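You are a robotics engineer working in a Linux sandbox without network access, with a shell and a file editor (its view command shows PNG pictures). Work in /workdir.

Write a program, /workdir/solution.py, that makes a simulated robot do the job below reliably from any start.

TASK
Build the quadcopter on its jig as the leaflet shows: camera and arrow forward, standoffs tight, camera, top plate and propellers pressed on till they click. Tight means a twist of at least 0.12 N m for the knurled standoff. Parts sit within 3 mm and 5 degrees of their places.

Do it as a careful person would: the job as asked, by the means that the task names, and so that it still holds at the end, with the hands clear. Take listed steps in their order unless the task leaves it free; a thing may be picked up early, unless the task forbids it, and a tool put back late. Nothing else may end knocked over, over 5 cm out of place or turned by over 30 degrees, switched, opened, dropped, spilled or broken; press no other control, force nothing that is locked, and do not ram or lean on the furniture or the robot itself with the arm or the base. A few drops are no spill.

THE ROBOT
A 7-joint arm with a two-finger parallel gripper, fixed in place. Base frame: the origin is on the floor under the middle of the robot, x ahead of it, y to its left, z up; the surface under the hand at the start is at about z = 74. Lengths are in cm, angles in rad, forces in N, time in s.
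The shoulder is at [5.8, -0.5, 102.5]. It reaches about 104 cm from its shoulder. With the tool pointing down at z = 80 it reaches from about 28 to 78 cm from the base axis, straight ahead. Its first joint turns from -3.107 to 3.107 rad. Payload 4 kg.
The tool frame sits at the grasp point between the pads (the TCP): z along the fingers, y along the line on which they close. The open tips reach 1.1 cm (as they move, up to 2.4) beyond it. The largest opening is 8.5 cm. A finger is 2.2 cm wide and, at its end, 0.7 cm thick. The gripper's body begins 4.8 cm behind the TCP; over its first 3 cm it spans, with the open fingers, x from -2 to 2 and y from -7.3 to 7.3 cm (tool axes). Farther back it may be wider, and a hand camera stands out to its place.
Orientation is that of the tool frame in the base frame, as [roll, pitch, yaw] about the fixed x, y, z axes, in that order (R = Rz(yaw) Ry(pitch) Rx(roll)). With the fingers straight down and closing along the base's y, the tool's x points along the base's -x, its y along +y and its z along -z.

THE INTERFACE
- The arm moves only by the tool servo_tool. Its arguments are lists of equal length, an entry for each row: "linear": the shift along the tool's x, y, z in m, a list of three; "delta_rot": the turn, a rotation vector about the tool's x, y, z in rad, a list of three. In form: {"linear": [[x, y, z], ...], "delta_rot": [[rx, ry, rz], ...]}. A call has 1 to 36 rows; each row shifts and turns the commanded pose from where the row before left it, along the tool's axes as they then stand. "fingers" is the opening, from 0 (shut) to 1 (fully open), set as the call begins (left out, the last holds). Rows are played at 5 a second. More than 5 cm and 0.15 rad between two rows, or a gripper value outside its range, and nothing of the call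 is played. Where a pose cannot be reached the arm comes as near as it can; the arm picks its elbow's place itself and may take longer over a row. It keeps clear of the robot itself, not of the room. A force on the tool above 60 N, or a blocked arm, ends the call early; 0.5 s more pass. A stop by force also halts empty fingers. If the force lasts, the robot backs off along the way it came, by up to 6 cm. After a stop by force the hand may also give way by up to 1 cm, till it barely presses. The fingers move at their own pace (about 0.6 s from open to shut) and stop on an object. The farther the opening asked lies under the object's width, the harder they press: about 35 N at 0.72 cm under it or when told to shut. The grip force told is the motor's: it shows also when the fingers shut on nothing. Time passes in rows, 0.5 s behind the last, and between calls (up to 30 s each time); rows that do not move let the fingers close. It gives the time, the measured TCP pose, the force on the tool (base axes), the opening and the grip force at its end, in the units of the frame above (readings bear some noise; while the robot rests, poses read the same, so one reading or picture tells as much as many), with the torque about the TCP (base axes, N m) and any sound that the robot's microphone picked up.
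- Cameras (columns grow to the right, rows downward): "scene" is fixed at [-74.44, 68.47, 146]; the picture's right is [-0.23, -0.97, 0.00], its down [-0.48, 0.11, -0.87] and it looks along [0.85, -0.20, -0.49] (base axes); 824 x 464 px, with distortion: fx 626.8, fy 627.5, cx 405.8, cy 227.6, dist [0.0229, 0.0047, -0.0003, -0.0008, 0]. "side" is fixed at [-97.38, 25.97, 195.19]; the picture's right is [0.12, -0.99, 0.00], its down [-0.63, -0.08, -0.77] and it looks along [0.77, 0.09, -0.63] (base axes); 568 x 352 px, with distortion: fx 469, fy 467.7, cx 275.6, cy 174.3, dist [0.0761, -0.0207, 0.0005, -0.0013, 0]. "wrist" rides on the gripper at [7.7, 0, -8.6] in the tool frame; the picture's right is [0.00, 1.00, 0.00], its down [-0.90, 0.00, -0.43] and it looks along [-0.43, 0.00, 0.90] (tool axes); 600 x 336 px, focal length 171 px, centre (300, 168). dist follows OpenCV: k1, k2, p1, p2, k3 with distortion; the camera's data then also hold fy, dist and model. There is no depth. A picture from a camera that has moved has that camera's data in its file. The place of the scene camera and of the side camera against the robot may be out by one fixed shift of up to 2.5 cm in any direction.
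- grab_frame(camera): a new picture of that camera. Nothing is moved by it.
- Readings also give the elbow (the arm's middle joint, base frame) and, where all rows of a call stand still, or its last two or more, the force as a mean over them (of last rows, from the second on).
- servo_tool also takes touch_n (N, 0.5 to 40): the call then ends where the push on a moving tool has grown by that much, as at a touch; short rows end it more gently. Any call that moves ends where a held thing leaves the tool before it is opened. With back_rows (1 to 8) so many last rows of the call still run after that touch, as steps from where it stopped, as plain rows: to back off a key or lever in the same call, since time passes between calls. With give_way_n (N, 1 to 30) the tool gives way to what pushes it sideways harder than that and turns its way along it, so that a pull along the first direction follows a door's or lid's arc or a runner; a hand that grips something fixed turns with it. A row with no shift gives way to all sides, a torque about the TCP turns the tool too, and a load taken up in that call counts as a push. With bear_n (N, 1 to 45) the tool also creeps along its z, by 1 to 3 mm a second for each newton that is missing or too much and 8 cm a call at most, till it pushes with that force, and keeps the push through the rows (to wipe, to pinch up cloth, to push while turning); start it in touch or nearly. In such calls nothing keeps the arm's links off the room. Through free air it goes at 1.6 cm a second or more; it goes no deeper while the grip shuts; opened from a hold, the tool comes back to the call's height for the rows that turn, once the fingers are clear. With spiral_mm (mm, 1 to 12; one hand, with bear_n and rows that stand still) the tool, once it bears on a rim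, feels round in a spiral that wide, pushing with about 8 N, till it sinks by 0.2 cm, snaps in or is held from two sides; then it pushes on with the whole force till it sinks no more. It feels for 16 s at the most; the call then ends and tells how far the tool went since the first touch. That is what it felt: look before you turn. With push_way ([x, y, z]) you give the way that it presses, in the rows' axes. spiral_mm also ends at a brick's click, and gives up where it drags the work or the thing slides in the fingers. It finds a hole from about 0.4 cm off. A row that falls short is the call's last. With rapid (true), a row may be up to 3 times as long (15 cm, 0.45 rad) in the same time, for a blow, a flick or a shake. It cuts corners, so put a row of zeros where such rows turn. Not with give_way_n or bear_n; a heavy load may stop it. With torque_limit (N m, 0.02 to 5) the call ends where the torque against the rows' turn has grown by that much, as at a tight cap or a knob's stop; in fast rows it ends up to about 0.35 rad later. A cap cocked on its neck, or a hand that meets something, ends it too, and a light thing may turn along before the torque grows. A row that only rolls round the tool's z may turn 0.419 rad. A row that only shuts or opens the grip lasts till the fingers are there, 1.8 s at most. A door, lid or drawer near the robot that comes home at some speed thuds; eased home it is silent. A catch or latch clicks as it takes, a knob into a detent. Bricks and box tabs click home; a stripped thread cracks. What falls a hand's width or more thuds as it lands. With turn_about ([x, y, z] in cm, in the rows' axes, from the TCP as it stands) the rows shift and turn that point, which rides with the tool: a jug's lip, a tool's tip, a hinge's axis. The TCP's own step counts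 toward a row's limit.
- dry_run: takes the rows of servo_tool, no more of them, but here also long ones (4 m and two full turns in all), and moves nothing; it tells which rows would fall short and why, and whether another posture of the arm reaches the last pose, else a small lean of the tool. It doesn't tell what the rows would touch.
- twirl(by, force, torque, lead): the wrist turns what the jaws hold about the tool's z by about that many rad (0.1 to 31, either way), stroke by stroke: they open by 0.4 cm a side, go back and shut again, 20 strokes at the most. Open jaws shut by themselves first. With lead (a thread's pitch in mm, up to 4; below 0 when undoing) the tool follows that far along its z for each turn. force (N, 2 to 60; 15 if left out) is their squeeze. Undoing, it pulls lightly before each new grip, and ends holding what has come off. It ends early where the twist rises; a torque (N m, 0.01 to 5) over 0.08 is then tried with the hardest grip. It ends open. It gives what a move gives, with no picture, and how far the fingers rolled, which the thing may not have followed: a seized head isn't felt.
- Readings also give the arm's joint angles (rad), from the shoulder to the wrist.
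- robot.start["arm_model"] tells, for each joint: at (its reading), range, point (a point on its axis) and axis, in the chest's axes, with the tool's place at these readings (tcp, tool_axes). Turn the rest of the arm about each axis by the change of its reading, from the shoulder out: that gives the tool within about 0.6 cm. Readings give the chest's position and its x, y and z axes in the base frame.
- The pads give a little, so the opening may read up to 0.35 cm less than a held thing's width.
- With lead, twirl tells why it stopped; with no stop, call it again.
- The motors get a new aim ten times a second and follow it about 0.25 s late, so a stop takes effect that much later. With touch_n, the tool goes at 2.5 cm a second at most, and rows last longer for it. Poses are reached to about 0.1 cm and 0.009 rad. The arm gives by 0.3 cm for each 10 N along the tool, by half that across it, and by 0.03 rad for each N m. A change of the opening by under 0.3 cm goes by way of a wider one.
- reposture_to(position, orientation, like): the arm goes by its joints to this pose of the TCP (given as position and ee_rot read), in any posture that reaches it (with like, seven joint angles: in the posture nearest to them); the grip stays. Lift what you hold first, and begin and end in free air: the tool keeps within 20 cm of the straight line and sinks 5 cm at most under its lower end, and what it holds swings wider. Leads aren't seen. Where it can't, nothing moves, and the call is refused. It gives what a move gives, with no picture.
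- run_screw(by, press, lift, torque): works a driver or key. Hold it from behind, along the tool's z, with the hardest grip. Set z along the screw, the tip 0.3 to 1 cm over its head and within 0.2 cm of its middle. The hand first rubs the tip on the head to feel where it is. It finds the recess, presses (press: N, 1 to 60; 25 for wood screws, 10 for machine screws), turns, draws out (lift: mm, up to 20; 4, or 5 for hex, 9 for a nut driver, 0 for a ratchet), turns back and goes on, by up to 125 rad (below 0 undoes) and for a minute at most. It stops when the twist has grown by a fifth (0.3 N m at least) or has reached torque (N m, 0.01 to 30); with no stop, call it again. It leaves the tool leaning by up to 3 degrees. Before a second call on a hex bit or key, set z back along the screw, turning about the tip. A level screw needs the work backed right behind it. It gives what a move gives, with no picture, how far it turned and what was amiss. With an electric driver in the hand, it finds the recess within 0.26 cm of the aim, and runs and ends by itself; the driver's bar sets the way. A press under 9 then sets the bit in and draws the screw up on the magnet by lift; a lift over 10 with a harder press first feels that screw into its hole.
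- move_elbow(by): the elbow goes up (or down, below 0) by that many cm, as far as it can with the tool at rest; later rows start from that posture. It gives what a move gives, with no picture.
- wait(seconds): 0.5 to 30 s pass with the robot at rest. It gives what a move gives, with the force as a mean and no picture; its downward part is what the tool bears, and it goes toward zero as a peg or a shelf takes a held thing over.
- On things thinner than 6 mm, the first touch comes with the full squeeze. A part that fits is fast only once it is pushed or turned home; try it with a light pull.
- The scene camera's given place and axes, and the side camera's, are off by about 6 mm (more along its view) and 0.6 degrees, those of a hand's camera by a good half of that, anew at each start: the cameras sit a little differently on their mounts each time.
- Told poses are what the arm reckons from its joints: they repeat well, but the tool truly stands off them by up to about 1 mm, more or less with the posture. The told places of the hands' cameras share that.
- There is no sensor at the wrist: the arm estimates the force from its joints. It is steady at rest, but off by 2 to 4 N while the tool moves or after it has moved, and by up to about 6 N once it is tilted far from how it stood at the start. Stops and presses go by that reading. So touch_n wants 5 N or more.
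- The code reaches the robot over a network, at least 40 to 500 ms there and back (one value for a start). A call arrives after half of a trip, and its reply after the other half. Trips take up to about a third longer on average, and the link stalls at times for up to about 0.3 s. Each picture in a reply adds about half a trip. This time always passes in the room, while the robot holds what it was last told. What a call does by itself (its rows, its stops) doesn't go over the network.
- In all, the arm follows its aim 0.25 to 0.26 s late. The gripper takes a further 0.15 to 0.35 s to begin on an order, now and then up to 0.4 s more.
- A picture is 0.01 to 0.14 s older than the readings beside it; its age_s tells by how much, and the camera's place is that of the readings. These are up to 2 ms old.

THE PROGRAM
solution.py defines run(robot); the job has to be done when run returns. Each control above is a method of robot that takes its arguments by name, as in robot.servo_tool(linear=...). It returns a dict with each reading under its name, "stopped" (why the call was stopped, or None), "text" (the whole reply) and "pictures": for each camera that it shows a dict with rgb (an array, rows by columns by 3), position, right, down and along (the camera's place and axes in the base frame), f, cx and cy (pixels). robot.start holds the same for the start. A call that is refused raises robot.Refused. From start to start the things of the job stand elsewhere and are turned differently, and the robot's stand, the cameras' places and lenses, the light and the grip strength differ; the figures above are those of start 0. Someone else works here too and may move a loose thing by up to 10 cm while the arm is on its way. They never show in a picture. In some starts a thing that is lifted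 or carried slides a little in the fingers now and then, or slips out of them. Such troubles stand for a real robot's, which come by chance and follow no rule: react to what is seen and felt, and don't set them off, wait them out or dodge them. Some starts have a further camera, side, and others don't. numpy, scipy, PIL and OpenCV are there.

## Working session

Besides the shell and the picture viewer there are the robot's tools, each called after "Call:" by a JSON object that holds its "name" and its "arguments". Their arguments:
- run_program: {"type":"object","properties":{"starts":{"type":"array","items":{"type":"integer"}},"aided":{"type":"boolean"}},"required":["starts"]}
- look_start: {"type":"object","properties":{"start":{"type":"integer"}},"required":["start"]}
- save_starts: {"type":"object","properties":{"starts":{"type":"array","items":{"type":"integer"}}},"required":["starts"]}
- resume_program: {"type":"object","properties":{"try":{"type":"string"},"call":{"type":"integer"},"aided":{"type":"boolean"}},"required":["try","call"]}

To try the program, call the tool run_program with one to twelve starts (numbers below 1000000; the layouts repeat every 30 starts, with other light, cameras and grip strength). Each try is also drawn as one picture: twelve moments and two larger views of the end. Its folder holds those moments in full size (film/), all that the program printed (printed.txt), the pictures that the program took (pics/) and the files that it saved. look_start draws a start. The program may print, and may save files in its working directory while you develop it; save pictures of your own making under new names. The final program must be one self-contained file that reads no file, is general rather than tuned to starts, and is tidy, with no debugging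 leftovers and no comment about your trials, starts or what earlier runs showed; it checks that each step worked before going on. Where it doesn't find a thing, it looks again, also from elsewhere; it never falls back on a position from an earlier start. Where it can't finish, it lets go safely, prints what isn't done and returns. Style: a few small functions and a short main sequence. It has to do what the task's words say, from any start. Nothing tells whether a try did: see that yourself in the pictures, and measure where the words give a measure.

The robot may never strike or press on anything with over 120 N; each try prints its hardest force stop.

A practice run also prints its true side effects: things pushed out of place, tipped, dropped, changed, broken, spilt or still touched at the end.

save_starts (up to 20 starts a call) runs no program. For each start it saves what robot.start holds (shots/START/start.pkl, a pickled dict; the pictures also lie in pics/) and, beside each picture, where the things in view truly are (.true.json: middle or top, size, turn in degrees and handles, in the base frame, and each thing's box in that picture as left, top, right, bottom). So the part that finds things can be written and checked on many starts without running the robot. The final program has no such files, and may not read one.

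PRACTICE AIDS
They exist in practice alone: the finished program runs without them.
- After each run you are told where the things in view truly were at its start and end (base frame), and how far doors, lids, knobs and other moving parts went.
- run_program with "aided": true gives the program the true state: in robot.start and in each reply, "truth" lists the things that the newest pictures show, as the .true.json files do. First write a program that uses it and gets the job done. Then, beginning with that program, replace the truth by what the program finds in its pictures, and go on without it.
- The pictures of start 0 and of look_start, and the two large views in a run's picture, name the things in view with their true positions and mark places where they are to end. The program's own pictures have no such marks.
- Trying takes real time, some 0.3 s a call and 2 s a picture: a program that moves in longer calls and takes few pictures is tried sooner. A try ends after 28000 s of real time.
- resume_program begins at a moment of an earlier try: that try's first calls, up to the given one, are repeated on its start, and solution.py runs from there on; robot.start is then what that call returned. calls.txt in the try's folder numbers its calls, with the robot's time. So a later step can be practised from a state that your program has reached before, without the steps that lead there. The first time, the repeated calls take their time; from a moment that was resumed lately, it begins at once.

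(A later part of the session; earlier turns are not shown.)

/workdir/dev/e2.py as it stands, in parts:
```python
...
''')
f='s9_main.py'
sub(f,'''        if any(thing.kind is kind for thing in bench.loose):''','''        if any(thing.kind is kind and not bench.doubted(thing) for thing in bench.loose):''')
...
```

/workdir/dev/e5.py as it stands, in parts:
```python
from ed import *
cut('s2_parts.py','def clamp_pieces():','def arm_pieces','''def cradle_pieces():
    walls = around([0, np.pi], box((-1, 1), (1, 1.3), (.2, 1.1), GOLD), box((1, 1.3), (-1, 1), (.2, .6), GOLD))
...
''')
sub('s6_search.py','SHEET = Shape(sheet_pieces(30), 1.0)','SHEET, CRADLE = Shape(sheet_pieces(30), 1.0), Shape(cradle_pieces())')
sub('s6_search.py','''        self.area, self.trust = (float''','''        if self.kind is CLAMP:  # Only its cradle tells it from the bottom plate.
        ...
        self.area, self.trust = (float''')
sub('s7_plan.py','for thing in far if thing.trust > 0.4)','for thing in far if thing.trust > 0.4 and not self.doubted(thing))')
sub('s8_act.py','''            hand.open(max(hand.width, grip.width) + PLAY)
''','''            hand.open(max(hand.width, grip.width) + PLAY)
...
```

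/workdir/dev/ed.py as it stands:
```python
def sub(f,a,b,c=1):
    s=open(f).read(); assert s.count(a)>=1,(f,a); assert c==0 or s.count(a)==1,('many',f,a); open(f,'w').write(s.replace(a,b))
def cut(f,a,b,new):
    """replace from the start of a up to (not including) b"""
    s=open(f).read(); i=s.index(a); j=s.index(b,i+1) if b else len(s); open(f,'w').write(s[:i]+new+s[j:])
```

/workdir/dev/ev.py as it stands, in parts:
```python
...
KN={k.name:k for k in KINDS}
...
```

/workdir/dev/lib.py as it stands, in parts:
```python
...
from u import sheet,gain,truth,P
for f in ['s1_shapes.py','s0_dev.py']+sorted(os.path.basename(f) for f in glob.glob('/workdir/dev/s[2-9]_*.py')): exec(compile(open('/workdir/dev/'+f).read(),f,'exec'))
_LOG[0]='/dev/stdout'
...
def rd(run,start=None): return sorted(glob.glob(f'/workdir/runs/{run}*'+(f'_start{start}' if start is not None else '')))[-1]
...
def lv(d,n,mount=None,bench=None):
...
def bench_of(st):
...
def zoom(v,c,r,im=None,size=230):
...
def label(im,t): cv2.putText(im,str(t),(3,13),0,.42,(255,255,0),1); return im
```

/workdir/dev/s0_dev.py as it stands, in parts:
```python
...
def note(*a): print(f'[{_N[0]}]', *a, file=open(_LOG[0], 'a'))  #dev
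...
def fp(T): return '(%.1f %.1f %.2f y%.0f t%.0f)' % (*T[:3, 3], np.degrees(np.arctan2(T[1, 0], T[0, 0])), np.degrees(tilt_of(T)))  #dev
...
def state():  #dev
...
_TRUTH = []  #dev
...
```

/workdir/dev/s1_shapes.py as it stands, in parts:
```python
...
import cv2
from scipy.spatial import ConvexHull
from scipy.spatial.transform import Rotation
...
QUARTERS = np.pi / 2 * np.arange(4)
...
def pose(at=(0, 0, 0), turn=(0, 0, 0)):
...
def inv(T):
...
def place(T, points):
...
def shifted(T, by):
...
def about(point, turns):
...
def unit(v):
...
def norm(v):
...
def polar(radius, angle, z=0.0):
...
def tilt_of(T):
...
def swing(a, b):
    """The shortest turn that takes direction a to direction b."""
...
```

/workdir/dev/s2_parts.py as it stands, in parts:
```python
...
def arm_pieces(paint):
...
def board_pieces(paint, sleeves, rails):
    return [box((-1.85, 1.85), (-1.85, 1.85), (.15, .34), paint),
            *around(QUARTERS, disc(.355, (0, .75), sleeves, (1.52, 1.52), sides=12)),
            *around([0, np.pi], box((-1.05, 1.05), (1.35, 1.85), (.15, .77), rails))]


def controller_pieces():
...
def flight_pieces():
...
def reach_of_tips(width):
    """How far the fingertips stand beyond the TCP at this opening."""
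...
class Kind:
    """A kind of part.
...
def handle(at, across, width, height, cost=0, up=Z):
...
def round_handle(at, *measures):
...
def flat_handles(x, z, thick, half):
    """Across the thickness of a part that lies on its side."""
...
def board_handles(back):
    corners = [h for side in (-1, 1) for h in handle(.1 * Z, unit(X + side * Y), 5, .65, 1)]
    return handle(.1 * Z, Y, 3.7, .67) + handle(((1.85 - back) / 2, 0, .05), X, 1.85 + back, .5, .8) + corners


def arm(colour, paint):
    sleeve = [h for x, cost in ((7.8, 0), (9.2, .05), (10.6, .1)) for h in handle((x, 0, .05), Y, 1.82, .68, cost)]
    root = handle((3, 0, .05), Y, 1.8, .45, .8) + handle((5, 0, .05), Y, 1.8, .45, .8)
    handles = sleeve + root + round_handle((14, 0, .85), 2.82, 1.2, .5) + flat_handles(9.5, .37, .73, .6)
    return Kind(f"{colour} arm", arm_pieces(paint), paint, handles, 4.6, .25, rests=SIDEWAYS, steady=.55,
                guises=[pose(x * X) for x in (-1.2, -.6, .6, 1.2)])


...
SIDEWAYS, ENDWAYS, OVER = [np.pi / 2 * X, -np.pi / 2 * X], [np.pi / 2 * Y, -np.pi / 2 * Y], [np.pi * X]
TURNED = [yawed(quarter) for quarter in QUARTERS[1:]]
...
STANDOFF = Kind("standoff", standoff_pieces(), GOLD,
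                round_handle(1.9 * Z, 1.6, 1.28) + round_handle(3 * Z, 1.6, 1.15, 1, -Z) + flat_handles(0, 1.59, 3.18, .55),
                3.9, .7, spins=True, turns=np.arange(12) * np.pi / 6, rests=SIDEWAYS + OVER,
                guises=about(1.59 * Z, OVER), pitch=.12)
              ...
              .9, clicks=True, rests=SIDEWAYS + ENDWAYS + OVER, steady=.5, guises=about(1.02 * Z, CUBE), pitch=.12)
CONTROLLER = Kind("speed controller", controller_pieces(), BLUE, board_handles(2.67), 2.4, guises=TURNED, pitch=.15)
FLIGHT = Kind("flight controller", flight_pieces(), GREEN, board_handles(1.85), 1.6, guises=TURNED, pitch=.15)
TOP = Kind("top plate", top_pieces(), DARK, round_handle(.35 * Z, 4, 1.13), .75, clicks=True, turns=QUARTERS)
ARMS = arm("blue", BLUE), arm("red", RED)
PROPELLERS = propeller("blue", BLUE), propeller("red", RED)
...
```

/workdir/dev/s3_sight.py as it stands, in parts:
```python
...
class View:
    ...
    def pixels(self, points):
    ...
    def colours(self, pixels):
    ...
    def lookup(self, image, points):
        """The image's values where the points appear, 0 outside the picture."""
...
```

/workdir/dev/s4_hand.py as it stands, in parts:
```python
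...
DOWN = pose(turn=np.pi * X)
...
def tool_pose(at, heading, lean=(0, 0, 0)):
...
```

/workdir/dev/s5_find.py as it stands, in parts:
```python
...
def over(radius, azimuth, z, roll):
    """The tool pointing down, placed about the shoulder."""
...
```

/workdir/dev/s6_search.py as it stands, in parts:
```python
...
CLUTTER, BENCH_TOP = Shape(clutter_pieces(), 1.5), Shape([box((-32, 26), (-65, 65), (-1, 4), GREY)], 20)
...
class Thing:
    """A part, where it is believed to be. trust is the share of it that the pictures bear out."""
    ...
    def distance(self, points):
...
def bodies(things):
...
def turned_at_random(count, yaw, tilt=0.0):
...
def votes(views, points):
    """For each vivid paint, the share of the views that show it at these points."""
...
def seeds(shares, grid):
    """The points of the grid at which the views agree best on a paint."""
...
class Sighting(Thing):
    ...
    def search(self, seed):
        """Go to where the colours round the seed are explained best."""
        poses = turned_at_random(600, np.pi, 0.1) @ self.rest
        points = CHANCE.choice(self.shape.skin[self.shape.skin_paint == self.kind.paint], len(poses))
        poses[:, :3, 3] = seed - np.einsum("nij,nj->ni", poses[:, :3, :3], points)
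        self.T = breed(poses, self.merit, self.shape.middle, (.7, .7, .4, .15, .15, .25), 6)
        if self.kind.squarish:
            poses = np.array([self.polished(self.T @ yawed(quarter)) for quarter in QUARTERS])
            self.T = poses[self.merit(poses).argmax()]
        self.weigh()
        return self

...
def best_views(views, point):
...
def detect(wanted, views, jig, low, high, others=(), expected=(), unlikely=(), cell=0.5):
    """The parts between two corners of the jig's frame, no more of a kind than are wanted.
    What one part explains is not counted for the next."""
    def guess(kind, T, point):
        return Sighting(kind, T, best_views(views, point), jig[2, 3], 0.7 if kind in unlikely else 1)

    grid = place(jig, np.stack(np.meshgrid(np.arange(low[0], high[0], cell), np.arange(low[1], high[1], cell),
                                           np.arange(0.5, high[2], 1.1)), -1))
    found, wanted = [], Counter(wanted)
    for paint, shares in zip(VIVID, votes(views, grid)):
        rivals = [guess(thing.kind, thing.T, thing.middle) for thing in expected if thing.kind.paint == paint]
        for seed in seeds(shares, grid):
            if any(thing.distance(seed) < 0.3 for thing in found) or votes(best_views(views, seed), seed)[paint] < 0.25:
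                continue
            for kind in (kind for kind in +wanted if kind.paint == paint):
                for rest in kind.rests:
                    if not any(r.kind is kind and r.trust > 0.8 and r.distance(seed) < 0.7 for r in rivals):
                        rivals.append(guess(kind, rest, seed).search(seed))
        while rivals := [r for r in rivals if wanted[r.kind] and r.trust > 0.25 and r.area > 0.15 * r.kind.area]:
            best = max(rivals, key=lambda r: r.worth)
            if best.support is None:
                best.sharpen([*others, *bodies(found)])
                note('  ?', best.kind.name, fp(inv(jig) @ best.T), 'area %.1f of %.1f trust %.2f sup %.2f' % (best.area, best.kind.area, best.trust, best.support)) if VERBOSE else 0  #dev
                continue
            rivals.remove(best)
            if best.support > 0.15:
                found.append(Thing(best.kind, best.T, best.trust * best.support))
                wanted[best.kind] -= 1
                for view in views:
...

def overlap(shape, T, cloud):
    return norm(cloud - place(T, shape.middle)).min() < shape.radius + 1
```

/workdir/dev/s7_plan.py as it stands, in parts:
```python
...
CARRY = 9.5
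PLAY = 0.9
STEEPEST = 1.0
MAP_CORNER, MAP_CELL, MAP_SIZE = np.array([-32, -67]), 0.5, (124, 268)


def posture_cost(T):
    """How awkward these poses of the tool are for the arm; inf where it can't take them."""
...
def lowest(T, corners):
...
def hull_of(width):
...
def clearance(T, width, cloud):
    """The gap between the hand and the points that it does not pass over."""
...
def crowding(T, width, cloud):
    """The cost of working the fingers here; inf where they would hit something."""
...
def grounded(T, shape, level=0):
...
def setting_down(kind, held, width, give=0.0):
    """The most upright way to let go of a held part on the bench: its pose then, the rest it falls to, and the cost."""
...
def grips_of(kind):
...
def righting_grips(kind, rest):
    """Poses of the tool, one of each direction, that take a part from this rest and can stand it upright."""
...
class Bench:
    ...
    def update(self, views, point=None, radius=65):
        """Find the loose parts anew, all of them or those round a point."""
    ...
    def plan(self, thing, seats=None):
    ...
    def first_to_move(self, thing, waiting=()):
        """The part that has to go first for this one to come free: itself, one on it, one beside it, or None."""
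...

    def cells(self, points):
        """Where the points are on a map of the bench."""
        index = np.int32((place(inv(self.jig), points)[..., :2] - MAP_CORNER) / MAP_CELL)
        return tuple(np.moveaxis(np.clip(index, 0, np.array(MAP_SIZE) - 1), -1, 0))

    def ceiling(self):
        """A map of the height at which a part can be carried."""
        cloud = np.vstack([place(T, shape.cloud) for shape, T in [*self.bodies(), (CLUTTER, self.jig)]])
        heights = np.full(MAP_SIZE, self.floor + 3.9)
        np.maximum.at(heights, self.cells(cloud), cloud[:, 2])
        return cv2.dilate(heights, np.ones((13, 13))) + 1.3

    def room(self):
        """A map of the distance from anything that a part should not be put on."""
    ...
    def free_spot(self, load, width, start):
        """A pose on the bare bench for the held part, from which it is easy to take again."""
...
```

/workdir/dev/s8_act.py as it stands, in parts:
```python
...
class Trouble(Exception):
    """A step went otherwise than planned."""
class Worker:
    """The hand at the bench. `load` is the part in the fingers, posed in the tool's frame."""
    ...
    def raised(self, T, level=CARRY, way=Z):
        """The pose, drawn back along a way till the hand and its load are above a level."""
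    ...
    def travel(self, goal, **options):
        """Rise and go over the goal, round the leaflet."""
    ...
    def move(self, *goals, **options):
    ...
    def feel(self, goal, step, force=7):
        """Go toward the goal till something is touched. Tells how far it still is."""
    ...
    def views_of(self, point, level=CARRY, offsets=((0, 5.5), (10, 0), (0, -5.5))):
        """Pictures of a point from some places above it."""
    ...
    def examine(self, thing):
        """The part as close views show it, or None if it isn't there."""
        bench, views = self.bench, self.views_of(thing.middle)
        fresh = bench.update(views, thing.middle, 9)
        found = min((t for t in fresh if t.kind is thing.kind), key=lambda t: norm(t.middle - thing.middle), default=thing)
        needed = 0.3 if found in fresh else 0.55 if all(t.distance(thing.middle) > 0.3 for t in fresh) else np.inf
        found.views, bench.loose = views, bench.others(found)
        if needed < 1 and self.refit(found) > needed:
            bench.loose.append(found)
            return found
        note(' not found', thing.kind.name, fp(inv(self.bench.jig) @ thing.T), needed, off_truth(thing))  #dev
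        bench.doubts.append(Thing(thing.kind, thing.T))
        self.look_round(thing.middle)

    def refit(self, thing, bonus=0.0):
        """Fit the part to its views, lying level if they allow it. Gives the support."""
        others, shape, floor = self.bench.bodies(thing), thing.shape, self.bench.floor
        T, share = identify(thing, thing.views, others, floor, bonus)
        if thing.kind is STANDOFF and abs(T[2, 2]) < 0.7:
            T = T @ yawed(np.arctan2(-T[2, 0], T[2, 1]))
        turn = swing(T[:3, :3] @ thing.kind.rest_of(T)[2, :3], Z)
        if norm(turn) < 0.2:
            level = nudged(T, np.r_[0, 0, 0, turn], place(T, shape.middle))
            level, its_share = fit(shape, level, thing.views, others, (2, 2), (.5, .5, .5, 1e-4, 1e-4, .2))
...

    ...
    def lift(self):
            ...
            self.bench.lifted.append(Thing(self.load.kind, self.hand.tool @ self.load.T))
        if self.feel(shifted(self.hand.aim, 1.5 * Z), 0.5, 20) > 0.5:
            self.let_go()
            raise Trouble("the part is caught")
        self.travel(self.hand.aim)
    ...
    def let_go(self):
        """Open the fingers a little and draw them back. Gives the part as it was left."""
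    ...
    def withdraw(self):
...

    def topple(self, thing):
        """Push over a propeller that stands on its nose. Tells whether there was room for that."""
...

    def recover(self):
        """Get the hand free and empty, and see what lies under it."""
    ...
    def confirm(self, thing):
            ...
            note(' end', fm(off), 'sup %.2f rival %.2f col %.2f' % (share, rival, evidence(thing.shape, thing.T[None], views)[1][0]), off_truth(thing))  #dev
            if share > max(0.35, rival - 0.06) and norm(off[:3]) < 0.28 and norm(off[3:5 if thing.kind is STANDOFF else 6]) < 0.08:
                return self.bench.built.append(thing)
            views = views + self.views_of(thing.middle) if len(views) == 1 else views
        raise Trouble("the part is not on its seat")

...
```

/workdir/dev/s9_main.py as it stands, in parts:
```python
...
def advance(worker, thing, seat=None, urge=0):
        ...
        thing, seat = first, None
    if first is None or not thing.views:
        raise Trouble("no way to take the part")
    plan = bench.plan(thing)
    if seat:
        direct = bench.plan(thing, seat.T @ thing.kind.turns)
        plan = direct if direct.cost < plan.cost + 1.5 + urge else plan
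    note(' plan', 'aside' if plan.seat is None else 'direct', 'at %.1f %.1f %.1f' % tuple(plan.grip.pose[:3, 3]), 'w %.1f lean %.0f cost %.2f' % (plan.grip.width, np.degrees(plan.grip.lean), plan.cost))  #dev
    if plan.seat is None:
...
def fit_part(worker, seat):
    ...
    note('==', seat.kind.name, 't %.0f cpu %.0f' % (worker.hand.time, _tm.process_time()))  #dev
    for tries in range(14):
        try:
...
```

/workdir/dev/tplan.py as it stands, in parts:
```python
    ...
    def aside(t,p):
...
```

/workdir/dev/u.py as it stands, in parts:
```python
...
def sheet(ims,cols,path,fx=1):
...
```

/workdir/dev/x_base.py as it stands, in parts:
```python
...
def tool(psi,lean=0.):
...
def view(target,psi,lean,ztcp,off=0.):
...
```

```bash
cd /workdir/dev; cat > e.py <<'E'
from ed import *
# ---- parts
sub('s1_shapes.py','from scipy.spatial import ConvexHull','from scipy.spatial import ConvexHull, KDTree')
f='s2_parts.py'
sub(f,'(1.35, 1.85), (.15, .77), rails','(1.35, 1.85), (.13, .77), rails')
sub(f,'''    return handle(.1 * Z, Y, 3.7, .67) + handle(((1.85 - back) / 2, 0, .05), X, 1.85 + back, .5, .8) + corners
''','''    sides = handle(.1 * Z, Y, 3.7, .67) + handle(.7 * Z, Y, 3.7, .67, 0, -Z)
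    return sides + handle(((1.85 - back) / 2, 0, .05), X, 1.85 + back, .5, .8) + corners


def board(name, pieces, paint, back, entry):
    return Kind(name, pieces, paint, board_handles(back), entry, rests=OVER, steady=1.2, guises=TURNED, pitch=.15)
''')
sub(f,'''    handles = sleeve + root + round_handle((14, 0, .85), 2.82, 1.2, .5) + flat_handles(9.5, .37, .73, .6)
    return Kind(f"{colour} arm", arm_pieces(paint), paint, handles, 4.6, .25, rests=SIDEWAYS, steady=.55,
                guises''','''    belly = [h for x in (7.8, 10.6) for h in handle((x, 0, .68), Y, 1.82, .68, 0, -Z)]
    handles = sleeve + root + belly + round_handle((14, 0, .85), 2.82, 1.2, .5) + flat_handles(9.5, .37, .73, .6)
    return Kind(f"{colour} arm", arm_pieces(paint), paint, handles, 4.6, .25, rests=SIDEWAYS + [2.6 * X, -2.6 * X],
                steady=.55, guises''')
sub(f,'''CONTROLLER = Kind("speed controller", controller_pieces(), BLUE, board_handles(2.67), 2.4, guises=TURNED, pitch=.15)
FLIGHT = Kind("flight controller", flight_pieces(), GREEN, board_handles(1.85), 1.6, guises=TURNED, pitch=.15)
''','''CONTROLLER = board("speed controller", controller_pieces(), BLUE, 2.67, 2.4)
FLIGHT = board("flight controller", flight_pieces(), GREEN, 1.85, 1.6)
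''')
# ---- search
f='s6_search.py'
sub(f,'poses = turned_at_random(600, np.pi, 0.1) @ self.rest','poses = turned_at_random(600, np.pi, 0.1 if seed[2] < self.floor + 3 else 0.5) @ self.rest')
sub(f,'''def overlap(shape''','''def looks_plain(T, views):
    """Whether the face of a board that is seen has neither ribs nor an arrow, as its underside."""
    along = np.linspace(-1.45, 1.45, 40)
    grid = place(T, np.dstack(np.broadcast_arrays(along, np.linspace(-.5, .5, 8)[:, None], .45)))
    lines = [view.colours(view.pixels(grid)).mean((0, 2)) for view in views if view.lookup(view.open, grid).all()]
    relief = [np.std(line - np.polyval(np.polyfit(along, line, 2), along)) / line.mean() for line in lines]
    return max(relief, default=1) < 0.04


def overlap(shape''')
# ---- plan
f='s7_plan.py'
sub(f,'''    for rest in kind.rests:
        lean = swing(-(rest @ inv(held))[:3, 2], Z)
        excess = max(norm(lean) - STEEPEST - give, 0)
        T = grounded(pose(turn=unit(lean) * excess) @ rest, kind.shape)
        steady = kind.steady if tilt_of(rest) < 0.1 else 0.4
''','''    for rest, steepest in product(kind.rests, STEEPEST + give - np.arange(4) * 0.06):
        lean = swing(-(rest @ inv(held))[:3, 2], Z)
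        excess = max(norm(lean) - steepest, 0)
        T = grounded(pose(turn=unit(lean) * excess) @ rest, kind.shape)
        steady = max(kind.steady, 0.4 * (tilt_of(rest) > 0.1))
''')
sub(f,'''    def cells(self, points):''','''    def scraping(self, points, shift, things):
        """How much the points come up against the jig, the airframe and these things on a straight way."""
        cloud = self.cloud(things)
        path = points + np.linspace(0, shift, 2 + int(norm(shift) / 0.4))[:, None]
        gaps = KDTree(cloud[cloud[:, 2] > points[:, 2].min() + 0.3]).query(path, distance_upper_bound=3)[0]
        return np.exp(-gaps / 0.4).sum() / len(points)

    def way_out(self, points):
        """The level shift that brings these points out from under the airframe."""
        roof = self.heights(bodies(self.built), 0)
        shifts = [polar(reach, angle) for reach in np.arange(0, 14, 0.5) for angle in AROUND]
        free = [shift for shift in shifts if (points[:, 2] > roof[self.cells(points + shift)]).all()]
        if points[:, 2].min() > self.floor + 2.2 or not free or not free[0].any():
            return np.zeros(3)
        return min(free[:80], key=lambda shift: self.scraping(points, shift, self.loose))

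    def stroke(self, thing, ways, rise):
        """The poses at which shut fingers begin and end the best push on the thing, or None if they have no room."""
        others, points, options = self.others(thing), thing.cloud, []
        for way in ways:
            scraping = self.scraping(points, 2 * way, others)
            for quarter, lean, height in product(QUARTERS, (0, .4, -.4), (.4, .9)):
                T = tool_pose(thing.middle, np.arctan2(way[1], way[0]) + quarter) @ pose(turn=lean * Y)
                T = grounded(T @ pose(-reach_of_tips(0) * Z), hull_of(0), points[:, 2].min() + height)
                options.append((scraping + posture_cost(T) + 0.1 * height, T, way))
        cloud, best = self.cloud(others), (np.inf, None)
        for cost, T, way in sorted(options, key=lambda option: option[0]):
            if cost >= best[0]:
                break
            while clearance(T, 0, points) < 0.25:
                T = shifted(T, -0.2 * way)
            poses = [shifted(T, reach * (way + rise * Z)) for reach in (0, 1.2, 2.4)]
            best = min(best, (cost + max(crowding(P, 0, cloud) for P in poses), poses[::2]), key=lambda option: option[0])
        return best[1]

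    def cells(self, points):''')
sub(f,'''    def ceiling(self):
        """A map of the height at which a part can be carried."""
        cloud = np.vstack([place(T, shape.cloud) for shape, T in [*self.bodies(), (CLUTTER, self.jig)]])
        heights = np.full(MAP_SIZE, self.floor + 3.9)
        np.maximum.at(heights, self.cells(cloud), cloud[:, 2])
        return cv2.dilate(heights, np.ones((13, 13))) + 1.3
''','''    def heights(self, things, least):
        """A map of the tops of these bodies."""
        heights = np.full(MAP_SIZE, self.floor + least)
        for cloud in (place(T, shape.cloud) for shape, T in things):
            np.maximum.at(heights, self.cells(cloud), cloud[:, 2])
        return heights

    def ceiling(self):
        """A map of the height at which a part can be carried."""
        return cv2.dilate(self.heights([*self.bodies(), (CLUTTER, self.jig)], 3.9), np.ones((13, 13))) + 1.3
''')
sub(f,'roof = self.heights(bodies(self.built), 0)','roof = self.heights(bodies(self.built), -1)')
sub(f,'''MAP_CORNER, MAP_CELL''','''AROUND = np.arange(16) * np.pi / 8
MAP_CORNER, MAP_CELL''') if 0 else None
sub(f,'STEEPEST = 1.0\n','STEEPEST = 1.0\nAROUND = np.arange(16) * np.pi / 8\n')
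# ---- act
f='s8_act.py'
sub(f,'''        turn = swing(T[:3, :3] @ thing''','''        if thing.kind in (CONTROLLER, FLIGHT) and T[2, 2] * (-1 if looks_plain(T, thing.views) else 1) < -0.7:
            T = T @ about(0.385 * Z, OVER)[0]
        turn = swing(T[:3, :3] @ thing''')
sub(f,'''        if needed < 1 and self.refit(found) > needed:
''','''        found.trust = self.refit(found) if needed < 1 else 0
        if found.trust > needed:
''')
sub(f,'''        if self.feel(shifted(self.hand.aim, 1.5 * Z), 0.5, 20) > 0.5:
            self.let_go()
''','''        aside = self.bench.way_out(place(self.hand.tool, self.points()))
        if aside.any(): note(' way out', aside.round(1))  #dev
        blocked = aside.any() and self.feel(shifted(self.hand.aim, aside + 0.15 * Z), 0.3) > 0.5
        if blocked or self.feel(shifted(self.hand.aim, 1.5 * Z), 0.5, 20) > 0.5:
            self.let_go()
''')
cut(f,'    def topple(self','    def recover(self','''    def shove(self, thing, ways, rise=0.0):
        """Push a part with shut fingers; a rising stroke tips it over. Tells whether there was room for that."""
        stroke = self.bench.stroke(thing, ways, rise)
        if stroke is None:
            return False
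        start, end = stroke
        back = -start[:3, 2]
        note(' shove', rise, fp(inv(self.bench.jig) @ thing.T), fp(inv(self.bench.jig) @ start), (end - start)[:3, 3].round(1))  #dev
        self.travel(self.raised(start, CARRY, back), fingers=0)
        self.move(shifted(start, 3 * back), step=2.5)
        if self.feel(start, 0.5) < 0.3:
            self.feel(end, 0.25)
        self.withdraw()
        return True

    def topple(self, thing):
        """Push over a propeller that stands on its nose."""
        across = unit(np.cross(thing.T[:3, 0], Z))
        return self.shove(thing, [way for way in (across, -across) if way @ thing.T[:3, 2] < 0.2], 0.65)

''')
sub(f,'''            if share > max(0.35, rival - 0.06) and norm(off[:3]) < 0.28 and norm(off[3:5 if thing.kind is STANDOFF else 6]) < 0.08:
                return self.bench.built.append(thing)
            views = views + self.views_of(thing.middle) if len(views) == 1 else views
''','''            askew = norm(off[3:5 if thing.kind is STANDOFF else 6]) > max(0.08, 0.25 / thing.shape.radius)
            if share > max(0.35, rival - 0.06) and norm(off[:3]) < 0.28 and not askew:
                return self.bench.built.append(thing)
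            views = views + self.views_of(thing.middle) if len(views) == 1 else views
        self.bench.loose.append(Thing(thing.kind, T, share))
''')
f='s9_main.py'
sub(f,'''    if first is None or not thing.views:
        raise Trouble("no way to take the part")
''','''    if first is None or not thing.views:
        if thing.trust > 0.55 and lowest(thing.T, thing.shape.corners) < bench.floor + 2:
            if worker.shove(thing, [polar(1, angle) for angle in AROUND]):
                return
        bench.doubts.append(Thing(thing.kind, thing.T))
        raise Trouble("no way to take the part")
''')
sub(f,'for tries in range(14):','for tries in range(20):')
E
python3 e.py; cat > t.py <<'E'
from ev import *
import lib
class H: pass
def ex(s,n,kn,run='021'):
    d=rd(run,s); k=KN[kn]; V=[lv(d,m) for m in range(n-2,n+1)]; b=bench_of(V[0].state)
    c=[t for t in b.loose if t.kind is k]; t=min(c,key=lambda t:norm(t.middle-V[-1].tool[:3,3])); w=Worker(H(),b); w.views_of=lambda *a:V; w.look_round=lambda p:0
    _TRUTH[:]=V[-1].truth; print('---',s,n,kn); t0=time.time(); f=w.examine(t); print('  t %.1f'%(time.time()-t0))
    if f is None: return
    t0=time.time(); first=b.first_to_move(f); p=b.plan(f); print('  first',first and first.kind.name,'t %.1f'%(time.time()-t0))
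    if p.grip:
        g=p.grip; T,rest,c=setting_down(k,inv(g.pose),g.width,.06)
        print('  grip',g.pose[:3,3].round(1),g.width,'lean %.0f cost %.2f'%(np.degrees(g.lean),p.cost),'tool lean %.0f'%np.degrees(tilt_of(f.T@g.pose@DOWN)),'release tilt %.0f rest %.0f toollean %.0f low %.2f'%(np.degrees(tilt_of(T)),np.degrees(tilt_of(rest)),np.degrees(tilt_of(T@g.pose@DOWN)),lowest(T@g.pose,hull_of(g.width).corners)))
        pts=np.vstack([hull_of(g.width).corners,hull_of(g.width).cloud,place(inv(g.pose),k.shape.cloud)]); b.loose.remove(f); t0=time.time()
        print('  way out',(b.way_out(place(f.T@g.pose,pts))@b.jig[:3,:3]).round(1),'t %.1f'%(time.time()-t0)); b.loose.append(f)
    else:
        t0=time.time(); st=b.stroke(f,[polar(1,a) for a in AROUND],0); print('  stroke',st and (fp(inv(b.jig)@st[0]),((st[1]-st[0])[:3,3]@b.jig[:3,:3]).round(1)),'t %.1f'%(time.time()-t0))
    if k in PROPELLERS and tilt_of(f.T)>2:
        a=unit(np.cross(f.T[:3,0],Z)); st=b.stroke(f,[w for w in (a,-a) if w@f.T[:3,2]<.2],.65); print('  topple',st and (fp(inv(b.jig)@st[0]),((st[1]-st[0])[:3,3]@b.jig[:3,:3]).round(1)))
if __name__=='__main__':
  for a in [(20,158,'speed controller'),(27,169,'flight controller'),(22,84,'blue arm'),(23,89,'blue arm'),(29,104,'red arm'),(3,82,'blue arm'),(25,186,'standoff'),(28,253,'standoff'),(28,227,'standoff'),(1,169,'standoff'),(20,309,'red propeller'),(5,199,'red propeller'),(18,319,'top plate')]: ex(*a)
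E
cp t.py tcase.py; OMP_NUM_THREADS=1 python3 t.py 2>&1 | cut -c1-170
```

```text
Traceback (most recent call last):
  File "/workdir/dev/t.py", line 20, in <module>
    for a in [(20,158,'speed controller'),(27,169,'flight controller'),(22,84,'blue arm'),(23,89,'blue arm'),(29,104,'red arm'),(3,82,'blue arm'),(25,186,'standoff'),(28,
                                                                                                                                                                          
  File "/workdir/dev/t.py", line 7, in ex
    _TRUTH[:]=V[-1].truth; print('---',s,n,kn); t0=time.time(); f=w.examine(t); print('  t %.1f'%(time.time()-t0))
    ^^^^^^
NameError: name '_TRUTH' is not defined
```

```bash
cd /workdir/dev; sed -i 's/    _TRUTH\[:\]=/    lib._TRUTH[:]=/' tcase.py; OMP_NUM_THREADS=1 python3 tcase.py 2>&1 | cut -c1-170
```

```text
[0]  fit speed controller (4.1 13.2 0.81 y-43 t180) sup 0.72 T(1 -0 3 t172)
[0]  fit flight controller (0.8 15.0 0.80 y8 t180) sup 0.62 T(-0 -0 -0 t180)
[0]  fit blue arm (-5.9 -20.5 2.85 y-105 t149) sup 0.76 T(-0 0 -2 t148)
[0]  fit blue arm (0.1 -2.9 0.55 y-108 t98) sup 0.23 T(-7 -6 -17 t144)
[0]  not found blue arm (0.1 -2.9 0.55 y-108 t98) 0.55 T(-7 -6 -17 t144)
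[0]  fit red arm (6.3 -5.8 4.26 y158 t166) sup 0.78 T(-1 0 1 t166)
[0]  fit blue arm (-6.1 4.9 0.60 y-78 t0) sup 0.77 T(0 0 -0 t0)
[0]  fit standoff (5.5 2.2 1.19 y65 t90) sup 0.81 T(1 -1 2 t90)
[0]  fit standoff (8.8 -11.6 2.09 y-146 t115) sup 0.72 T(1 -1 -1 t90)
[0]  fit standoff (0.6 -4.6 1.29 y-79 t90) sup 0.88 T(1 0 0 t90)
[0]  fit standoff (1.6 -6.8 1.30 y-129 t90) sup 0.80 T(-0 -0 0 t90)
[0]  fit red propeller (7.1 -20.2 1.57 y167 t134) sup 0.81 T(1 0 -1 t136)
[0]  fit red propeller (4.1 29.0 1.74 y-43 t180) sup 0.86 T(-0 -1 -0 t178)
[0]  fit top plate (2.0 4.8 3.67 y-176 t38) sup 0.15 T(4 -2 4 t59)
[0]  not found top plate (2.0 4.8 3.67 y-176 t38) 0.55 T(4 -2 4 t59)
--- 20 158 speed controller
  t 1.3
  first None t 1.3
  stroke ('(3.8 13.5 3.27 y68 t180)', array([0.9, 2.2, 0. ])) t 0.5
--- 27 169 flight controller
  t 0.8
  first flight controller t 0.1
  grip [ 0.   0.  -1.5] 3.7 lean 180 cost 6.53 tool lean 0 release tilt 180 rest 180 toollean 0 low 0.10
  way out [0. 0. 0.] t 0.0
--- 22 84 blue arm
  t 1.7
  first blue arm t 0.5
  grip [ 7.8 -0.  -1.7] 1.82 lean 180 cost 4.61 tool lean 31 release tilt 119 rest 90 toollean 61 low 0.50
  way out [0. 0. 0.] t 0.0
--- 23 89 blue arm
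  t 1.8
--- 29 104 red arm
  t 1.2
  first red arm t 0.5
  grip [ 7.8 -0.  -1.7] 1.82 lean 180 cost 4.59 tool lean 14 release tilt 119 rest 90 toollean 61 low 0.50
  way out [-2.3 -5.6 -0. ] t 2.9
--- 3 82 blue arm
  t 1.8
  first blue arm t 0.2
  grip [14.  -0.   3.2] 2.82 lean 0 cost 0.50 tool lean 0 release tilt 0 rest 0 toollean 0 low 0.85
  way out [-1.4 -0.6 -0. ] t 2.3
--- 25 186 standoff
  t 0.5
  first standoff t 6.8
  grip [0.  2.1 3.8] 1.6 lean 90 cost 6.15 tool lean 0 release tilt 90 rest 90 toollean 0 low 0.50
  way out [1.4 0.6 0. ] t 1.7
--- 28 253 standoff
  t 1.7
  first None t 8.9
  stroke None t 7.0
--- 28 227 standoff
  t 0.7
  first None t 9.7
  stroke ('(-3.1 -7.0 3.23 y135 t180)', array([1.7, 1.7, 0. ])) t 11.1
--- 1 169 standoff
  t 0.5
  first None t 11.9
  stroke ('(2.6 -7.7 3.49 y-113 t157)', array([-2.2,  0.9,  0. ])) t 6.3
--- 20 309 red propeller
  t 0.8
  first None t 0.3
  stroke ('(0.9 -19.6 3.25 y-90 t180)', array([2.4, 0. , 0. ])) t 1.9
  topple ('(7.8 -17.3 2.75 y-103 t180)', array([-0.5, -2.3,  1.6]))
--- 5 199 red propeller
  t 0.5
  first red propeller t 0.1
  grip [ 0.   0.  -1.9] 1.8 lean 180 cost 6.20 tool lean 0 release tilt 119 rest 90 toollean 61 low -0.22
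  way out [0. 0. 0.] t 0.0
  topple ('(5.7 30.8 2.73 y-133 t180)', array([-1.6, -1.8,  1.6]))
--- 18 319 top plate
  t 0.5
```

```bash
cd /workdir/dev; cat > t.py <<'E'
from ev import *
for k in (FLIGHT,CONTROLLER):
  rest=grounded(k.rests[1],k.shape)
  for g in grips_of(k):
    if 1.9<g.lean<2.4:
        lo=lowest(rest@g.pose,hull_of(g.width).corners)
        if lo>0:
            T,r,c=setting_down(k,inv(g.pose),g.width)
            print(k.name[:3],'lean %.0f'%np.degrees(g.lean),g.pose[:3,3].round(1),'x',g.pose[:3,0].round(1),'low %.2f cost %.2f extra %.2f'%(lo,g.cost,g.extra),'rel %.0f %.0f'%(np.degrees(tilt_of(T)),np.degrees(tilt_of(r))))
E
OMP_NUM_THREADS=1 python3 t.py 2>&1 | head -40; cat > t1.py <<'E'
from ev import *
L=[]
for s,ns,name,r in ((23,(87,88,89),'blue motor',12),(28,(251,252,253),'stand',5)):
    d=rd('021',s)
    for n in ns:
        v=lv(d,n); J=v.state['jig']; c=place(J,[-1,-8,2] if s==23 else [9,-11.6,1])
        L.append(label(np.ascontiguousarray(zoom(v,c,r,size=350)),f'{s} {n}'))
sheet(L,3,'/tmp/a.png',1)
E
OMP_NUM_THREADS=1 python3 t1.py
```

```text
fli lean 130 [ 1.3  0.  -1.6] x [-0.6  0.  -0.8] low 0.10 cost 1.19 extra 6.28 rel 180 180
fli lean 130 [ 0.7  0.  -1.6] x [-0.6  0.  -0.8] low 0.10 cost 0.77 extra 6.28 rel 180 180
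fli lean 130 [ 0.7  0.  -1.7] x [-0.6  0.  -0.8] low 0.23 cost 1.50 extra 6.28 rel 180 180
fli lean 120 [ 1.1  0.  -1.4] x [-0.5  0.  -0.9] low 0.10 cost 0.71 extra 6.33 rel 177 180
fli lean 120 [ 1.1  0.  -1.5] x [-0.5  0.  -0.9] low 0.23 cost 1.08 extra 6.33 rel 177 180
fli lean 120 [ 1.1  0.  -1.6] x [-0.5  0.  -0.9] low 0.37 cost 1.62 extra 6.33 rel 177 180
fli lean 120 [ 0.8  0.  -1.4] x [-0.5  0.  -0.9] low 0.10 cost 1.27 extra 6.33 rel 177 180
fli lean 120 [ 0.8  0.  -1.5] x [-0.5  0.  -0.9] low 0.23 cost 1.90 extra 6.33 rel 177 180
fli lean 110 [ 1.4  0.  -1.1] x [-0.3  0.  -0.9] low 0.10 cost 0.69 extra 1.10 rel 63 0
fli lean 110 [ 1.4  0.  -1.2] x [-0.3  0.  -0.9] low 0.23 cost 0.98 extra 1.10 rel 63 0
fli lean 110 [ 1.4  0.  -1.4] x [-0.3  0.  -0.9] low 0.37 cost 1.44 extra 1.10 rel 63 0
fli lean 110 [ 1.1  0.  -1.1] x [-0.3  0.  -0.9] low 0.10 cost 0.94 extra 6.50 rel 167 180
fli lean 110 [ 1.1  0.  -1.2] x [-0.3  0.  -0.9] low 0.23 cost 1.40 extra 6.50 rel 167 180
fli lean 110 [ 1.1  0.  -1.4] x [-0.3  0.  -0.9] low 0.37 cost 2.02 extra 6.50 rel 167 180
fli lean 130 [-1.3 -0.  -1.6] x [ 0.6 -0.  -0.8] low 0.10 cost 1.19 extra 6.28 rel 180 180
fli lean 130 [-0.7 -0.  -1.6] x [ 0.6 -0.  -0.8] low 0.10 cost 0.77 extra 6.28 rel 180 180
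fli lean 130 [-0.7 -0.  -1.7] x [ 0.6 -0.  -0.8] low 0.23 cost 1.50 extra 6.28 rel 180 180
fli lean 120 [-1.1 -0.  -1.4] x [ 0.5 -0.  -0.9] low 0.10 cost 0.71 extra 6.33 rel 177 180
fli lean 120 [-1.1 -0.  -1.5] x [ 0.5 -0.  -0.9] low 0.23 cost 1.08 extra 6.33 rel 177 180
fli lean 120 [-1.1 -0.  -1.6] x [ 0.5 -0.  -0.9] low 0.37 cost 1.62 extra 6.33 rel 177 180
fli lean 120 [-0.8 -0.  -1.4] x [ 0.5 -0.  -0.9] low 0.10 cost 1.27 extra 6.33 rel 177 180
fli lean 120 [-0.8 -0.  -1.5] x [ 0.5 -0.  -0.9] low 0.23 cost 1.90 extra 6.33 rel 177 180
fli lean 110 [-1.4 -0.  -1.1] x [ 0.3 -0.  -0.9] low 0.10 cost 0.69 extra 1.10 rel 63 0
fli lean 110 [-1.4 -0.  -1.2] x [ 0.3 -0.  -0.9] low 0.23 cost 0.98 extra 1.10 rel 63 0
fli lean 110 [-1.4 -0.  -1.4] x [ 0.3 -0.  -0.9] low 0.37 cost 1.44 extra 1.10 rel 63 0
fli lean 110 [-1.1 -0.  -1.1] x [ 0.3 -0.  -0.9] low 0.10 cost 0.94 extra 6.50 rel 167 180
fli lean 110 [-1.1 -0.  -1.2] x [ 0.3 -0.  -0.9] low 0.23 cost 1.40 extra 6.50 rel 167 180
fli lean 110 [-1.1 -0.  -1.4] x [ 0.3 -0.  -0.9] low 0.37 cost 2.02 extra 6.50 rel 167 180
spe lean 130 [ 1.3  0.  -1.6] x [-0.6  0.  -0.8] low 0.11 cost 1.19 extra 6.28 rel 180 180
spe lean 130 [ 0.7  0.  -1.6] x [-0.6  0.  -0.8] low 0.11 cost 0.77 extra 6.28 rel 180 180
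spe lean 130 [ 0.7  0.  -1.7] x [-0.6  0.  -0.8] low 0.24 cost 1.50 extra 6.28 rel 180 180
spe lean 120 [ 1.1  0.  -1.4] x [-0.5  0.  -0.9] low 0.11 cost 0.71 extra 1.21 rel 70 0
spe lean 120 [ 1.1  0.  -1.5] x [-0.5  0.  -0.9] low 0.24 cost 1.08 extra 1.21 rel 70 0
spe lean 120 [ 1.1  0.  -1.6] x [-0.5  0.  -0.9] low 0.38 cost 1.62 extra 1.21 rel 70 0
spe lean 120 [ 0.8  0.  -1.4] x [-0.5  0.  -0.9] low 0.11 cost 1.27 extra 6.33 rel 177 180
spe lean 120 [ 0.8  0.  -1.5] x [-0.5  0.  -0.9] low 0.24 cost 1.90 extra 6.33 rel 177 180
spe lean 110 [ 1.4  0.  -1.1] x [-0.3  0.  -0.9] low 0.11 cost 0.69 extra 1.04 rel 60 0
spe lean 110 [ 1.4  0.  -1.2] x [-0.3  0.  -0.9] low 0.24 cost 0.98 extra 1.10 rel 63 0
spe lean 110 [ 1.4  0.  -1.4] x [-0.3  0.  -0.9] low 0.38 cost 1.44 extra 1.10 rel 63 0
spe lean 110 [ 1.1  0.  -1.1] x [-0.3  0.  -0.9] low 0.11 cost 0.94 extra 1.10 rel 63 0
```

View /tmp/a.png

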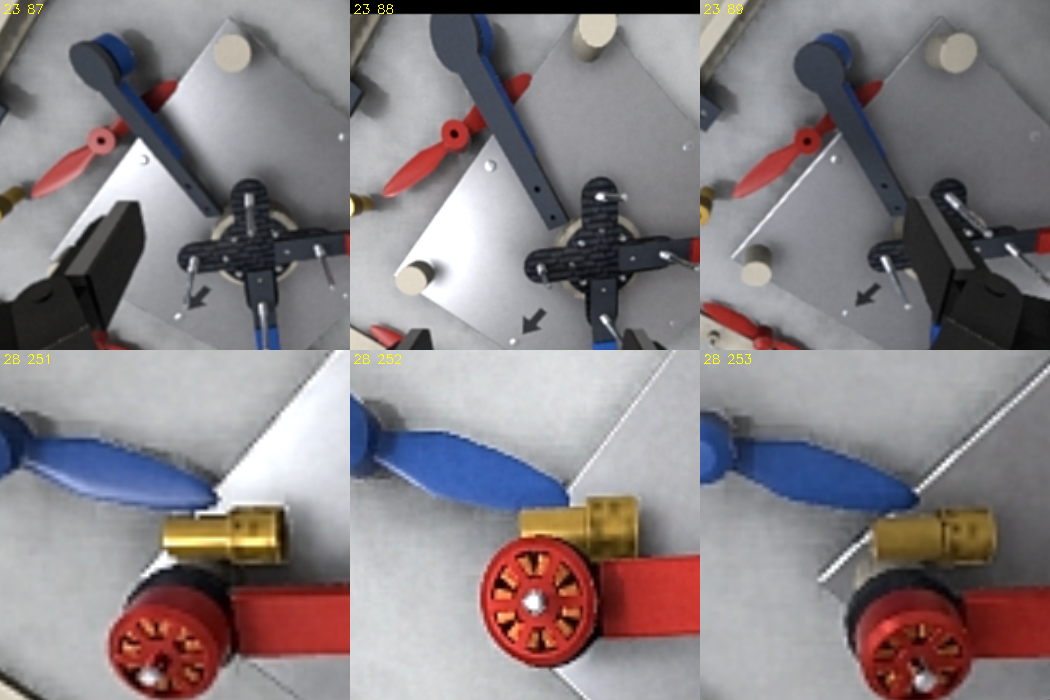

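```bash
cd /workdir/dev; cat > e.py <<'E'
from ed import *
sub('s2_parts.py','''    sides = handle(.1 * Z, Y, 3.7, .67) + handle(.7 * Z, Y, 3.7, .67, 0, -Z)
''','''    sides = handle(.1 * Z, Y, 3.7, .67) + [h for x in (-1.3, 0, 1.3) for h in handle((x, 0, .7), Y, 3.72, .67, 0, -Z)]
''')
sub('s8_act.py','if norm(turn) < 0.2:','if norm(turn) < 0.6:')
sub('s7_plan.py','(0, .4, -.4), (.4, .9)):','(0, .4, -.4), (.25, .55)):')
sub('s7_plan.py','hull_of(0), points[:, 2].min() + height)','hull_of(0), points[:, 2].min() + height * min(np.ptp(points[:, 2]), 2))')
E
python3 e.py; cat > t.py <<'E'
from tcase import *
for a in [(20,158,'speed controller'),(20,174,'speed controller'),(27,169,'flight controller'),(28,253,'standoff')]: ex(*a)
lib.VERBOSE=1
d=rd('021',23); V=[lv(d,m) for m in (84,85,86)]; b=bench_of(V[0].state); print([(t.kind.name,fp(inv(b.jig)@t.T)) for t in b.loose if t.kind in ARMS])
print([u for u in V[2].truth if 'blue motor' in u['name']])
b.update(V,place(b.jig,[-3,-8,1]),18)
ex(23,89,'blue arm')
E
OMP_NUM_THREADS=1 python3 t.py 2>&1 | cut -c1-200
```

```text
[0]  fit speed controller (4.1 13.2 0.81 y-43 t180) sup 0.72 T(1 -0 3 t172)
[0]  fit speed controller (0.7 12.7 1.14 y-22 t180) sup 0.71 T(0 -1 1 t171)
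[0]  fit flight controller (0.8 15.0 0.80 y8 t180) sup 0.61 T(-0 -0 -0 t180)
[0]  fit standoff (9.2 -11.5 1.34 y-136 t90) sup 0.74 T(1 -0 -0 t90)
[0]   ? red arm (2.6 -17.4 1.49 y-90 t1) area 13.4 of 30.1 trust 0.77 sup 0.68
[0]   ? red propeller (0.1 -13.1 0.62 y166 t9) area 7.0 of 15.6 trust 0.44 sup 0.61
[0]   ? red propeller (0.1 -13.1 0.61 y166 t10) area 6.9 of 15.6 trust 0.44 sup 0.61
[0]   ? red propeller (0.1 -13.1 0.62 y166 t9) area 6.9 of 15.6 trust 0.44 sup 0.61
[0]   ? blue arm (0.6 -2.6 1.42 y-109 t144) area 11.8 of 30.1 trust 0.58 sup 0.78
[0]   ? top plate (14.0 7.1 4.88 y-51 t67) area 7.0 of 52.6 trust 0.43 sup 0.07
[0]   ? top plate (12.2 6.6 5.71 y-60 t64) area 10.1 of 52.6 trust 0.82 sup 0.11
[0]   ? standoff (8.2 -16.1 0.08 y-152 t2) area 6.4 of 2.0 trust 0.72 sup 0.94
[0]   ? red propeller (0.1 -13.1 0.66 y166 t9) area 8.5 of 15.6 trust 0.53 sup 0.65
[0]   ? red propeller (0.1 -13.1 0.66 y166 t9) area 8.5 of 15.6 trust 0.53 sup 0.65
[0]   ? red propeller (0.1 -13.1 0.67 y166 t9) area 8.6 of 15.6 trust 0.54 sup 0.65
[0]   ? red propeller (0.1 -13.1 0.67 y166 t9) area 8.6 of 15.6 trust 0.54 sup 0.65
[0]   ? red arm (0.6 -2.5 0.70 y-113 t166) area 9.6 of 30.1 trust 0.42 sup 0.23
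[0]   ? red arm (0.7 -2.6 1.46 y-109 t144) area 8.6 of 30.1 trust 0.40 sup 0.50
[0]  fit blue arm (0.1 -2.4 2.35 y-107 t90) sup 0.23 T(-8 -4 -14 t144)
[0]  not found blue arm (0.1 -2.4 2.35 y-107 t90) 0.55 T(-8 -4 -14 t144)
--- 20 158 speed controller
  t 1.5
  first speed controller t 1.9
  grip [-1.5  0.  -1.9] 3.72 lean 160 cost 8.63 tool lean 20 release tilt 180 rest 180 toollean 20 low 0.24
  way out [0. 0. 0.] t 0.0
--- 20 174 speed controller
  t 0.9
  first speed controller t 0.6
  grip [ 0.   0.  -1.8] 3.72 lean 180 cost 6.88 tool lean 0 release tilt 180 rest 180 toollean 0 low 0.38
  way out [0. 0. 0.] t 0.0
--- 27 169 flight controller
  t 0.8
  first flight controller t 0.3
  grip [ 1.3  0.  -1.5] 3.72 lean 180 cost 6.36 tool lean 0 release tilt 180 rest 180 toollean 0 low 0.10
  way out [0. 0. 0.] t 0.0
--- 28 253 standoff
  t 2.1
  first None t 8.8
  stroke None t 6.2
[('red arm', '(2.7 -17.3 1.45 y-90 t1)')]
[{'name': 'blue motor arm', 'centre': [45.6, 53.1, 74.9], 'size': [14.3, 3.2, 3.2], 'yaw': 116.0, 'tilt': 144, 'foot_top_z': [72.0, 77.7]}, {'name': 'blue motor arm', 'centre': [50.8, 35.2, 78.4], 'si
--- 23 89 blue arm
  t 1.9
```

```bash
cd /workdir/dev; cat > e.py <<'E'
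from ed import *
sub('s7_plan.py','(0, .4, -.4), (.25, .55)):','(0, .4, -.4, .8, -.8), (.25, .55)):')
f='s6_search.py'
cut(f,'    found, wanted = [], Counter(wanted)','        while rivals :=','''    found, wanted, shares = [], Counter(wanted), votes(views, grid)
    for paints in ((RED, BLUE, GREEN, ORANGE), (DARK,), (GOLD,)):
        rivals = [guess(thing.kind, thing.T, thing.middle) for thing in expected if thing.kind.paint in paints]
        for paint, seed in ((paint, seed) for paint in paints for seed in seeds(shares[paint], grid)):
            if any(thing.distance(seed) < 0.3 for thing in found) or votes(best_views(views, seed), seed)[paint] < 0.25:
                continue
            for kind in (kind for kind in +wanted if kind.paint == paint):
                for rest in kind.rests:
                    if not any(r.kind is kind and r.trust > 0.8 and r.distance(seed) < 0.7 for r in rivals):
                        rivals.append(guess(kind, rest, seed).search(seed))
''')
E
python3 e.py; cat > t.py <<'E'
from tcase import *
for a in [(28,253,'standoff')]: ex(*a)
d=rd('021',23); V=[lv(d,m) for m in (84,85,86)]; b=bench_of(V[0].state); b.update(V,place(b.jig,[-3,-8,1]),18)
t=[t for t in b.loose if t.kind is ARMS[0]][0]; V=[lv(d,m) for m in (87,88,89)]; w=Worker(H(),b); w.views_of=lambda *a:V; w.look_round=lambda p:0; f=w.examine(t); print(b.plan(f).cost, [(t.kind.name,round(t.trust,2)) for t in b.loose if t.kind in ARMS])
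# board chain
for s,n,k in ((27,170,FLIGHT),(20,159,CONTROLLER)):
  b=bench_of(raw(rd('021',s),n)[0]['state']); t=[t for t in b.loose if t.kind is k][0]; t.T=t.T@about(.385*Z,OVER)[0]
  print(len(righting_grips(k,k.rests[1])))
  for i in range(3):
    p=b.plan(t); g=p.grip; b.loose.remove(t); spot=b.free_spot(Thing(k,inv(g.pose)),g.width,t.middle); T,rest,c=setting_down(k,inv(g.pose),g.width,.06)
    print(k.name,'lean %.0f cost %.2f'%(np.degrees(g.lean),p.cost),g.pose[:3,3].round(1),'->',fp(inv(b.jig)@spot),'tool lean %.0f pc %.2f'%(np.degrees(tilt_of(spot@g.pose@DOWN)),posture_cost(spot@g.pose)))
    if tilt_of(rest)<.1: break
    t=Thing(k,spot); b.loose.append(t)
lib.VERBOSE=1
d=rd('021',18); V=[lv(d,m) for m in (287,288,289)]; b=bench_of(V[0].state); b.update(V,place(b.jig,[1,3,1]),18); print([u for u in V[2].truth if 'antenna' in u['name']],place(inv(b.jig),[u for u in V[2].truth if 'antenna' in u['name']][0]['centre']))
E
OMP_NUM_THREADS=1 python3 t.py 2>&1 | cut -c1-200
```

```text
[0]  fit standoff (6.7 -9.4 1.35 y56 t90) sup 0.58 T(0 -0 -1 t90)
[0]  fit blue arm (0.7 -2.5 1.44 y-109 t144) sup 0.81 
[0]   ? blue propeller (13.7 12.4 0.03 y-5 t2) area 8.5 of 15.6 trust 0.65 sup 0.89
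--- 28 253 standoff
  t 2.1
  first None t 8.3
  stroke None t 10.3
5.577603689903276 [('red arm', np.float64(0.52)), ('blue arm', np.float64(0.81))]
4
flight controller lean 180 cost 6.36 [ 1.3  0.  -1.5] -> (11.0 54.0 0.80 y-97 t180) tool lean 0 pc 0.00
flight controller lean 120 cost 3.21 [ 2.4  0.  -1.4] -> (13.7 55.7 1.71 y-136 t66) tool lean 54 pc 0.94
4
speed controller lean 180 cost 6.88 [ 1.3  0.  -1.8] -> (13.4 41.1 0.81 y13 t180) tool lean 0 pc 0.00
speed controller lean 120 cost 3.21 [ 2.4  0.  -1.4] -> (12.4 39.4 2.31 y44 t66) tool lean 54 pc 0.94
[{'name': 'antenna top plate', 'centre': [49.9, 27.7, 78.7], 'size': [8.6, 8.6, 1.8], 'yaw': -111.0, 'tilt': 59, 'foot_top_z': [74.6, 82.9]}] [1.94 5.66 4.63]
```

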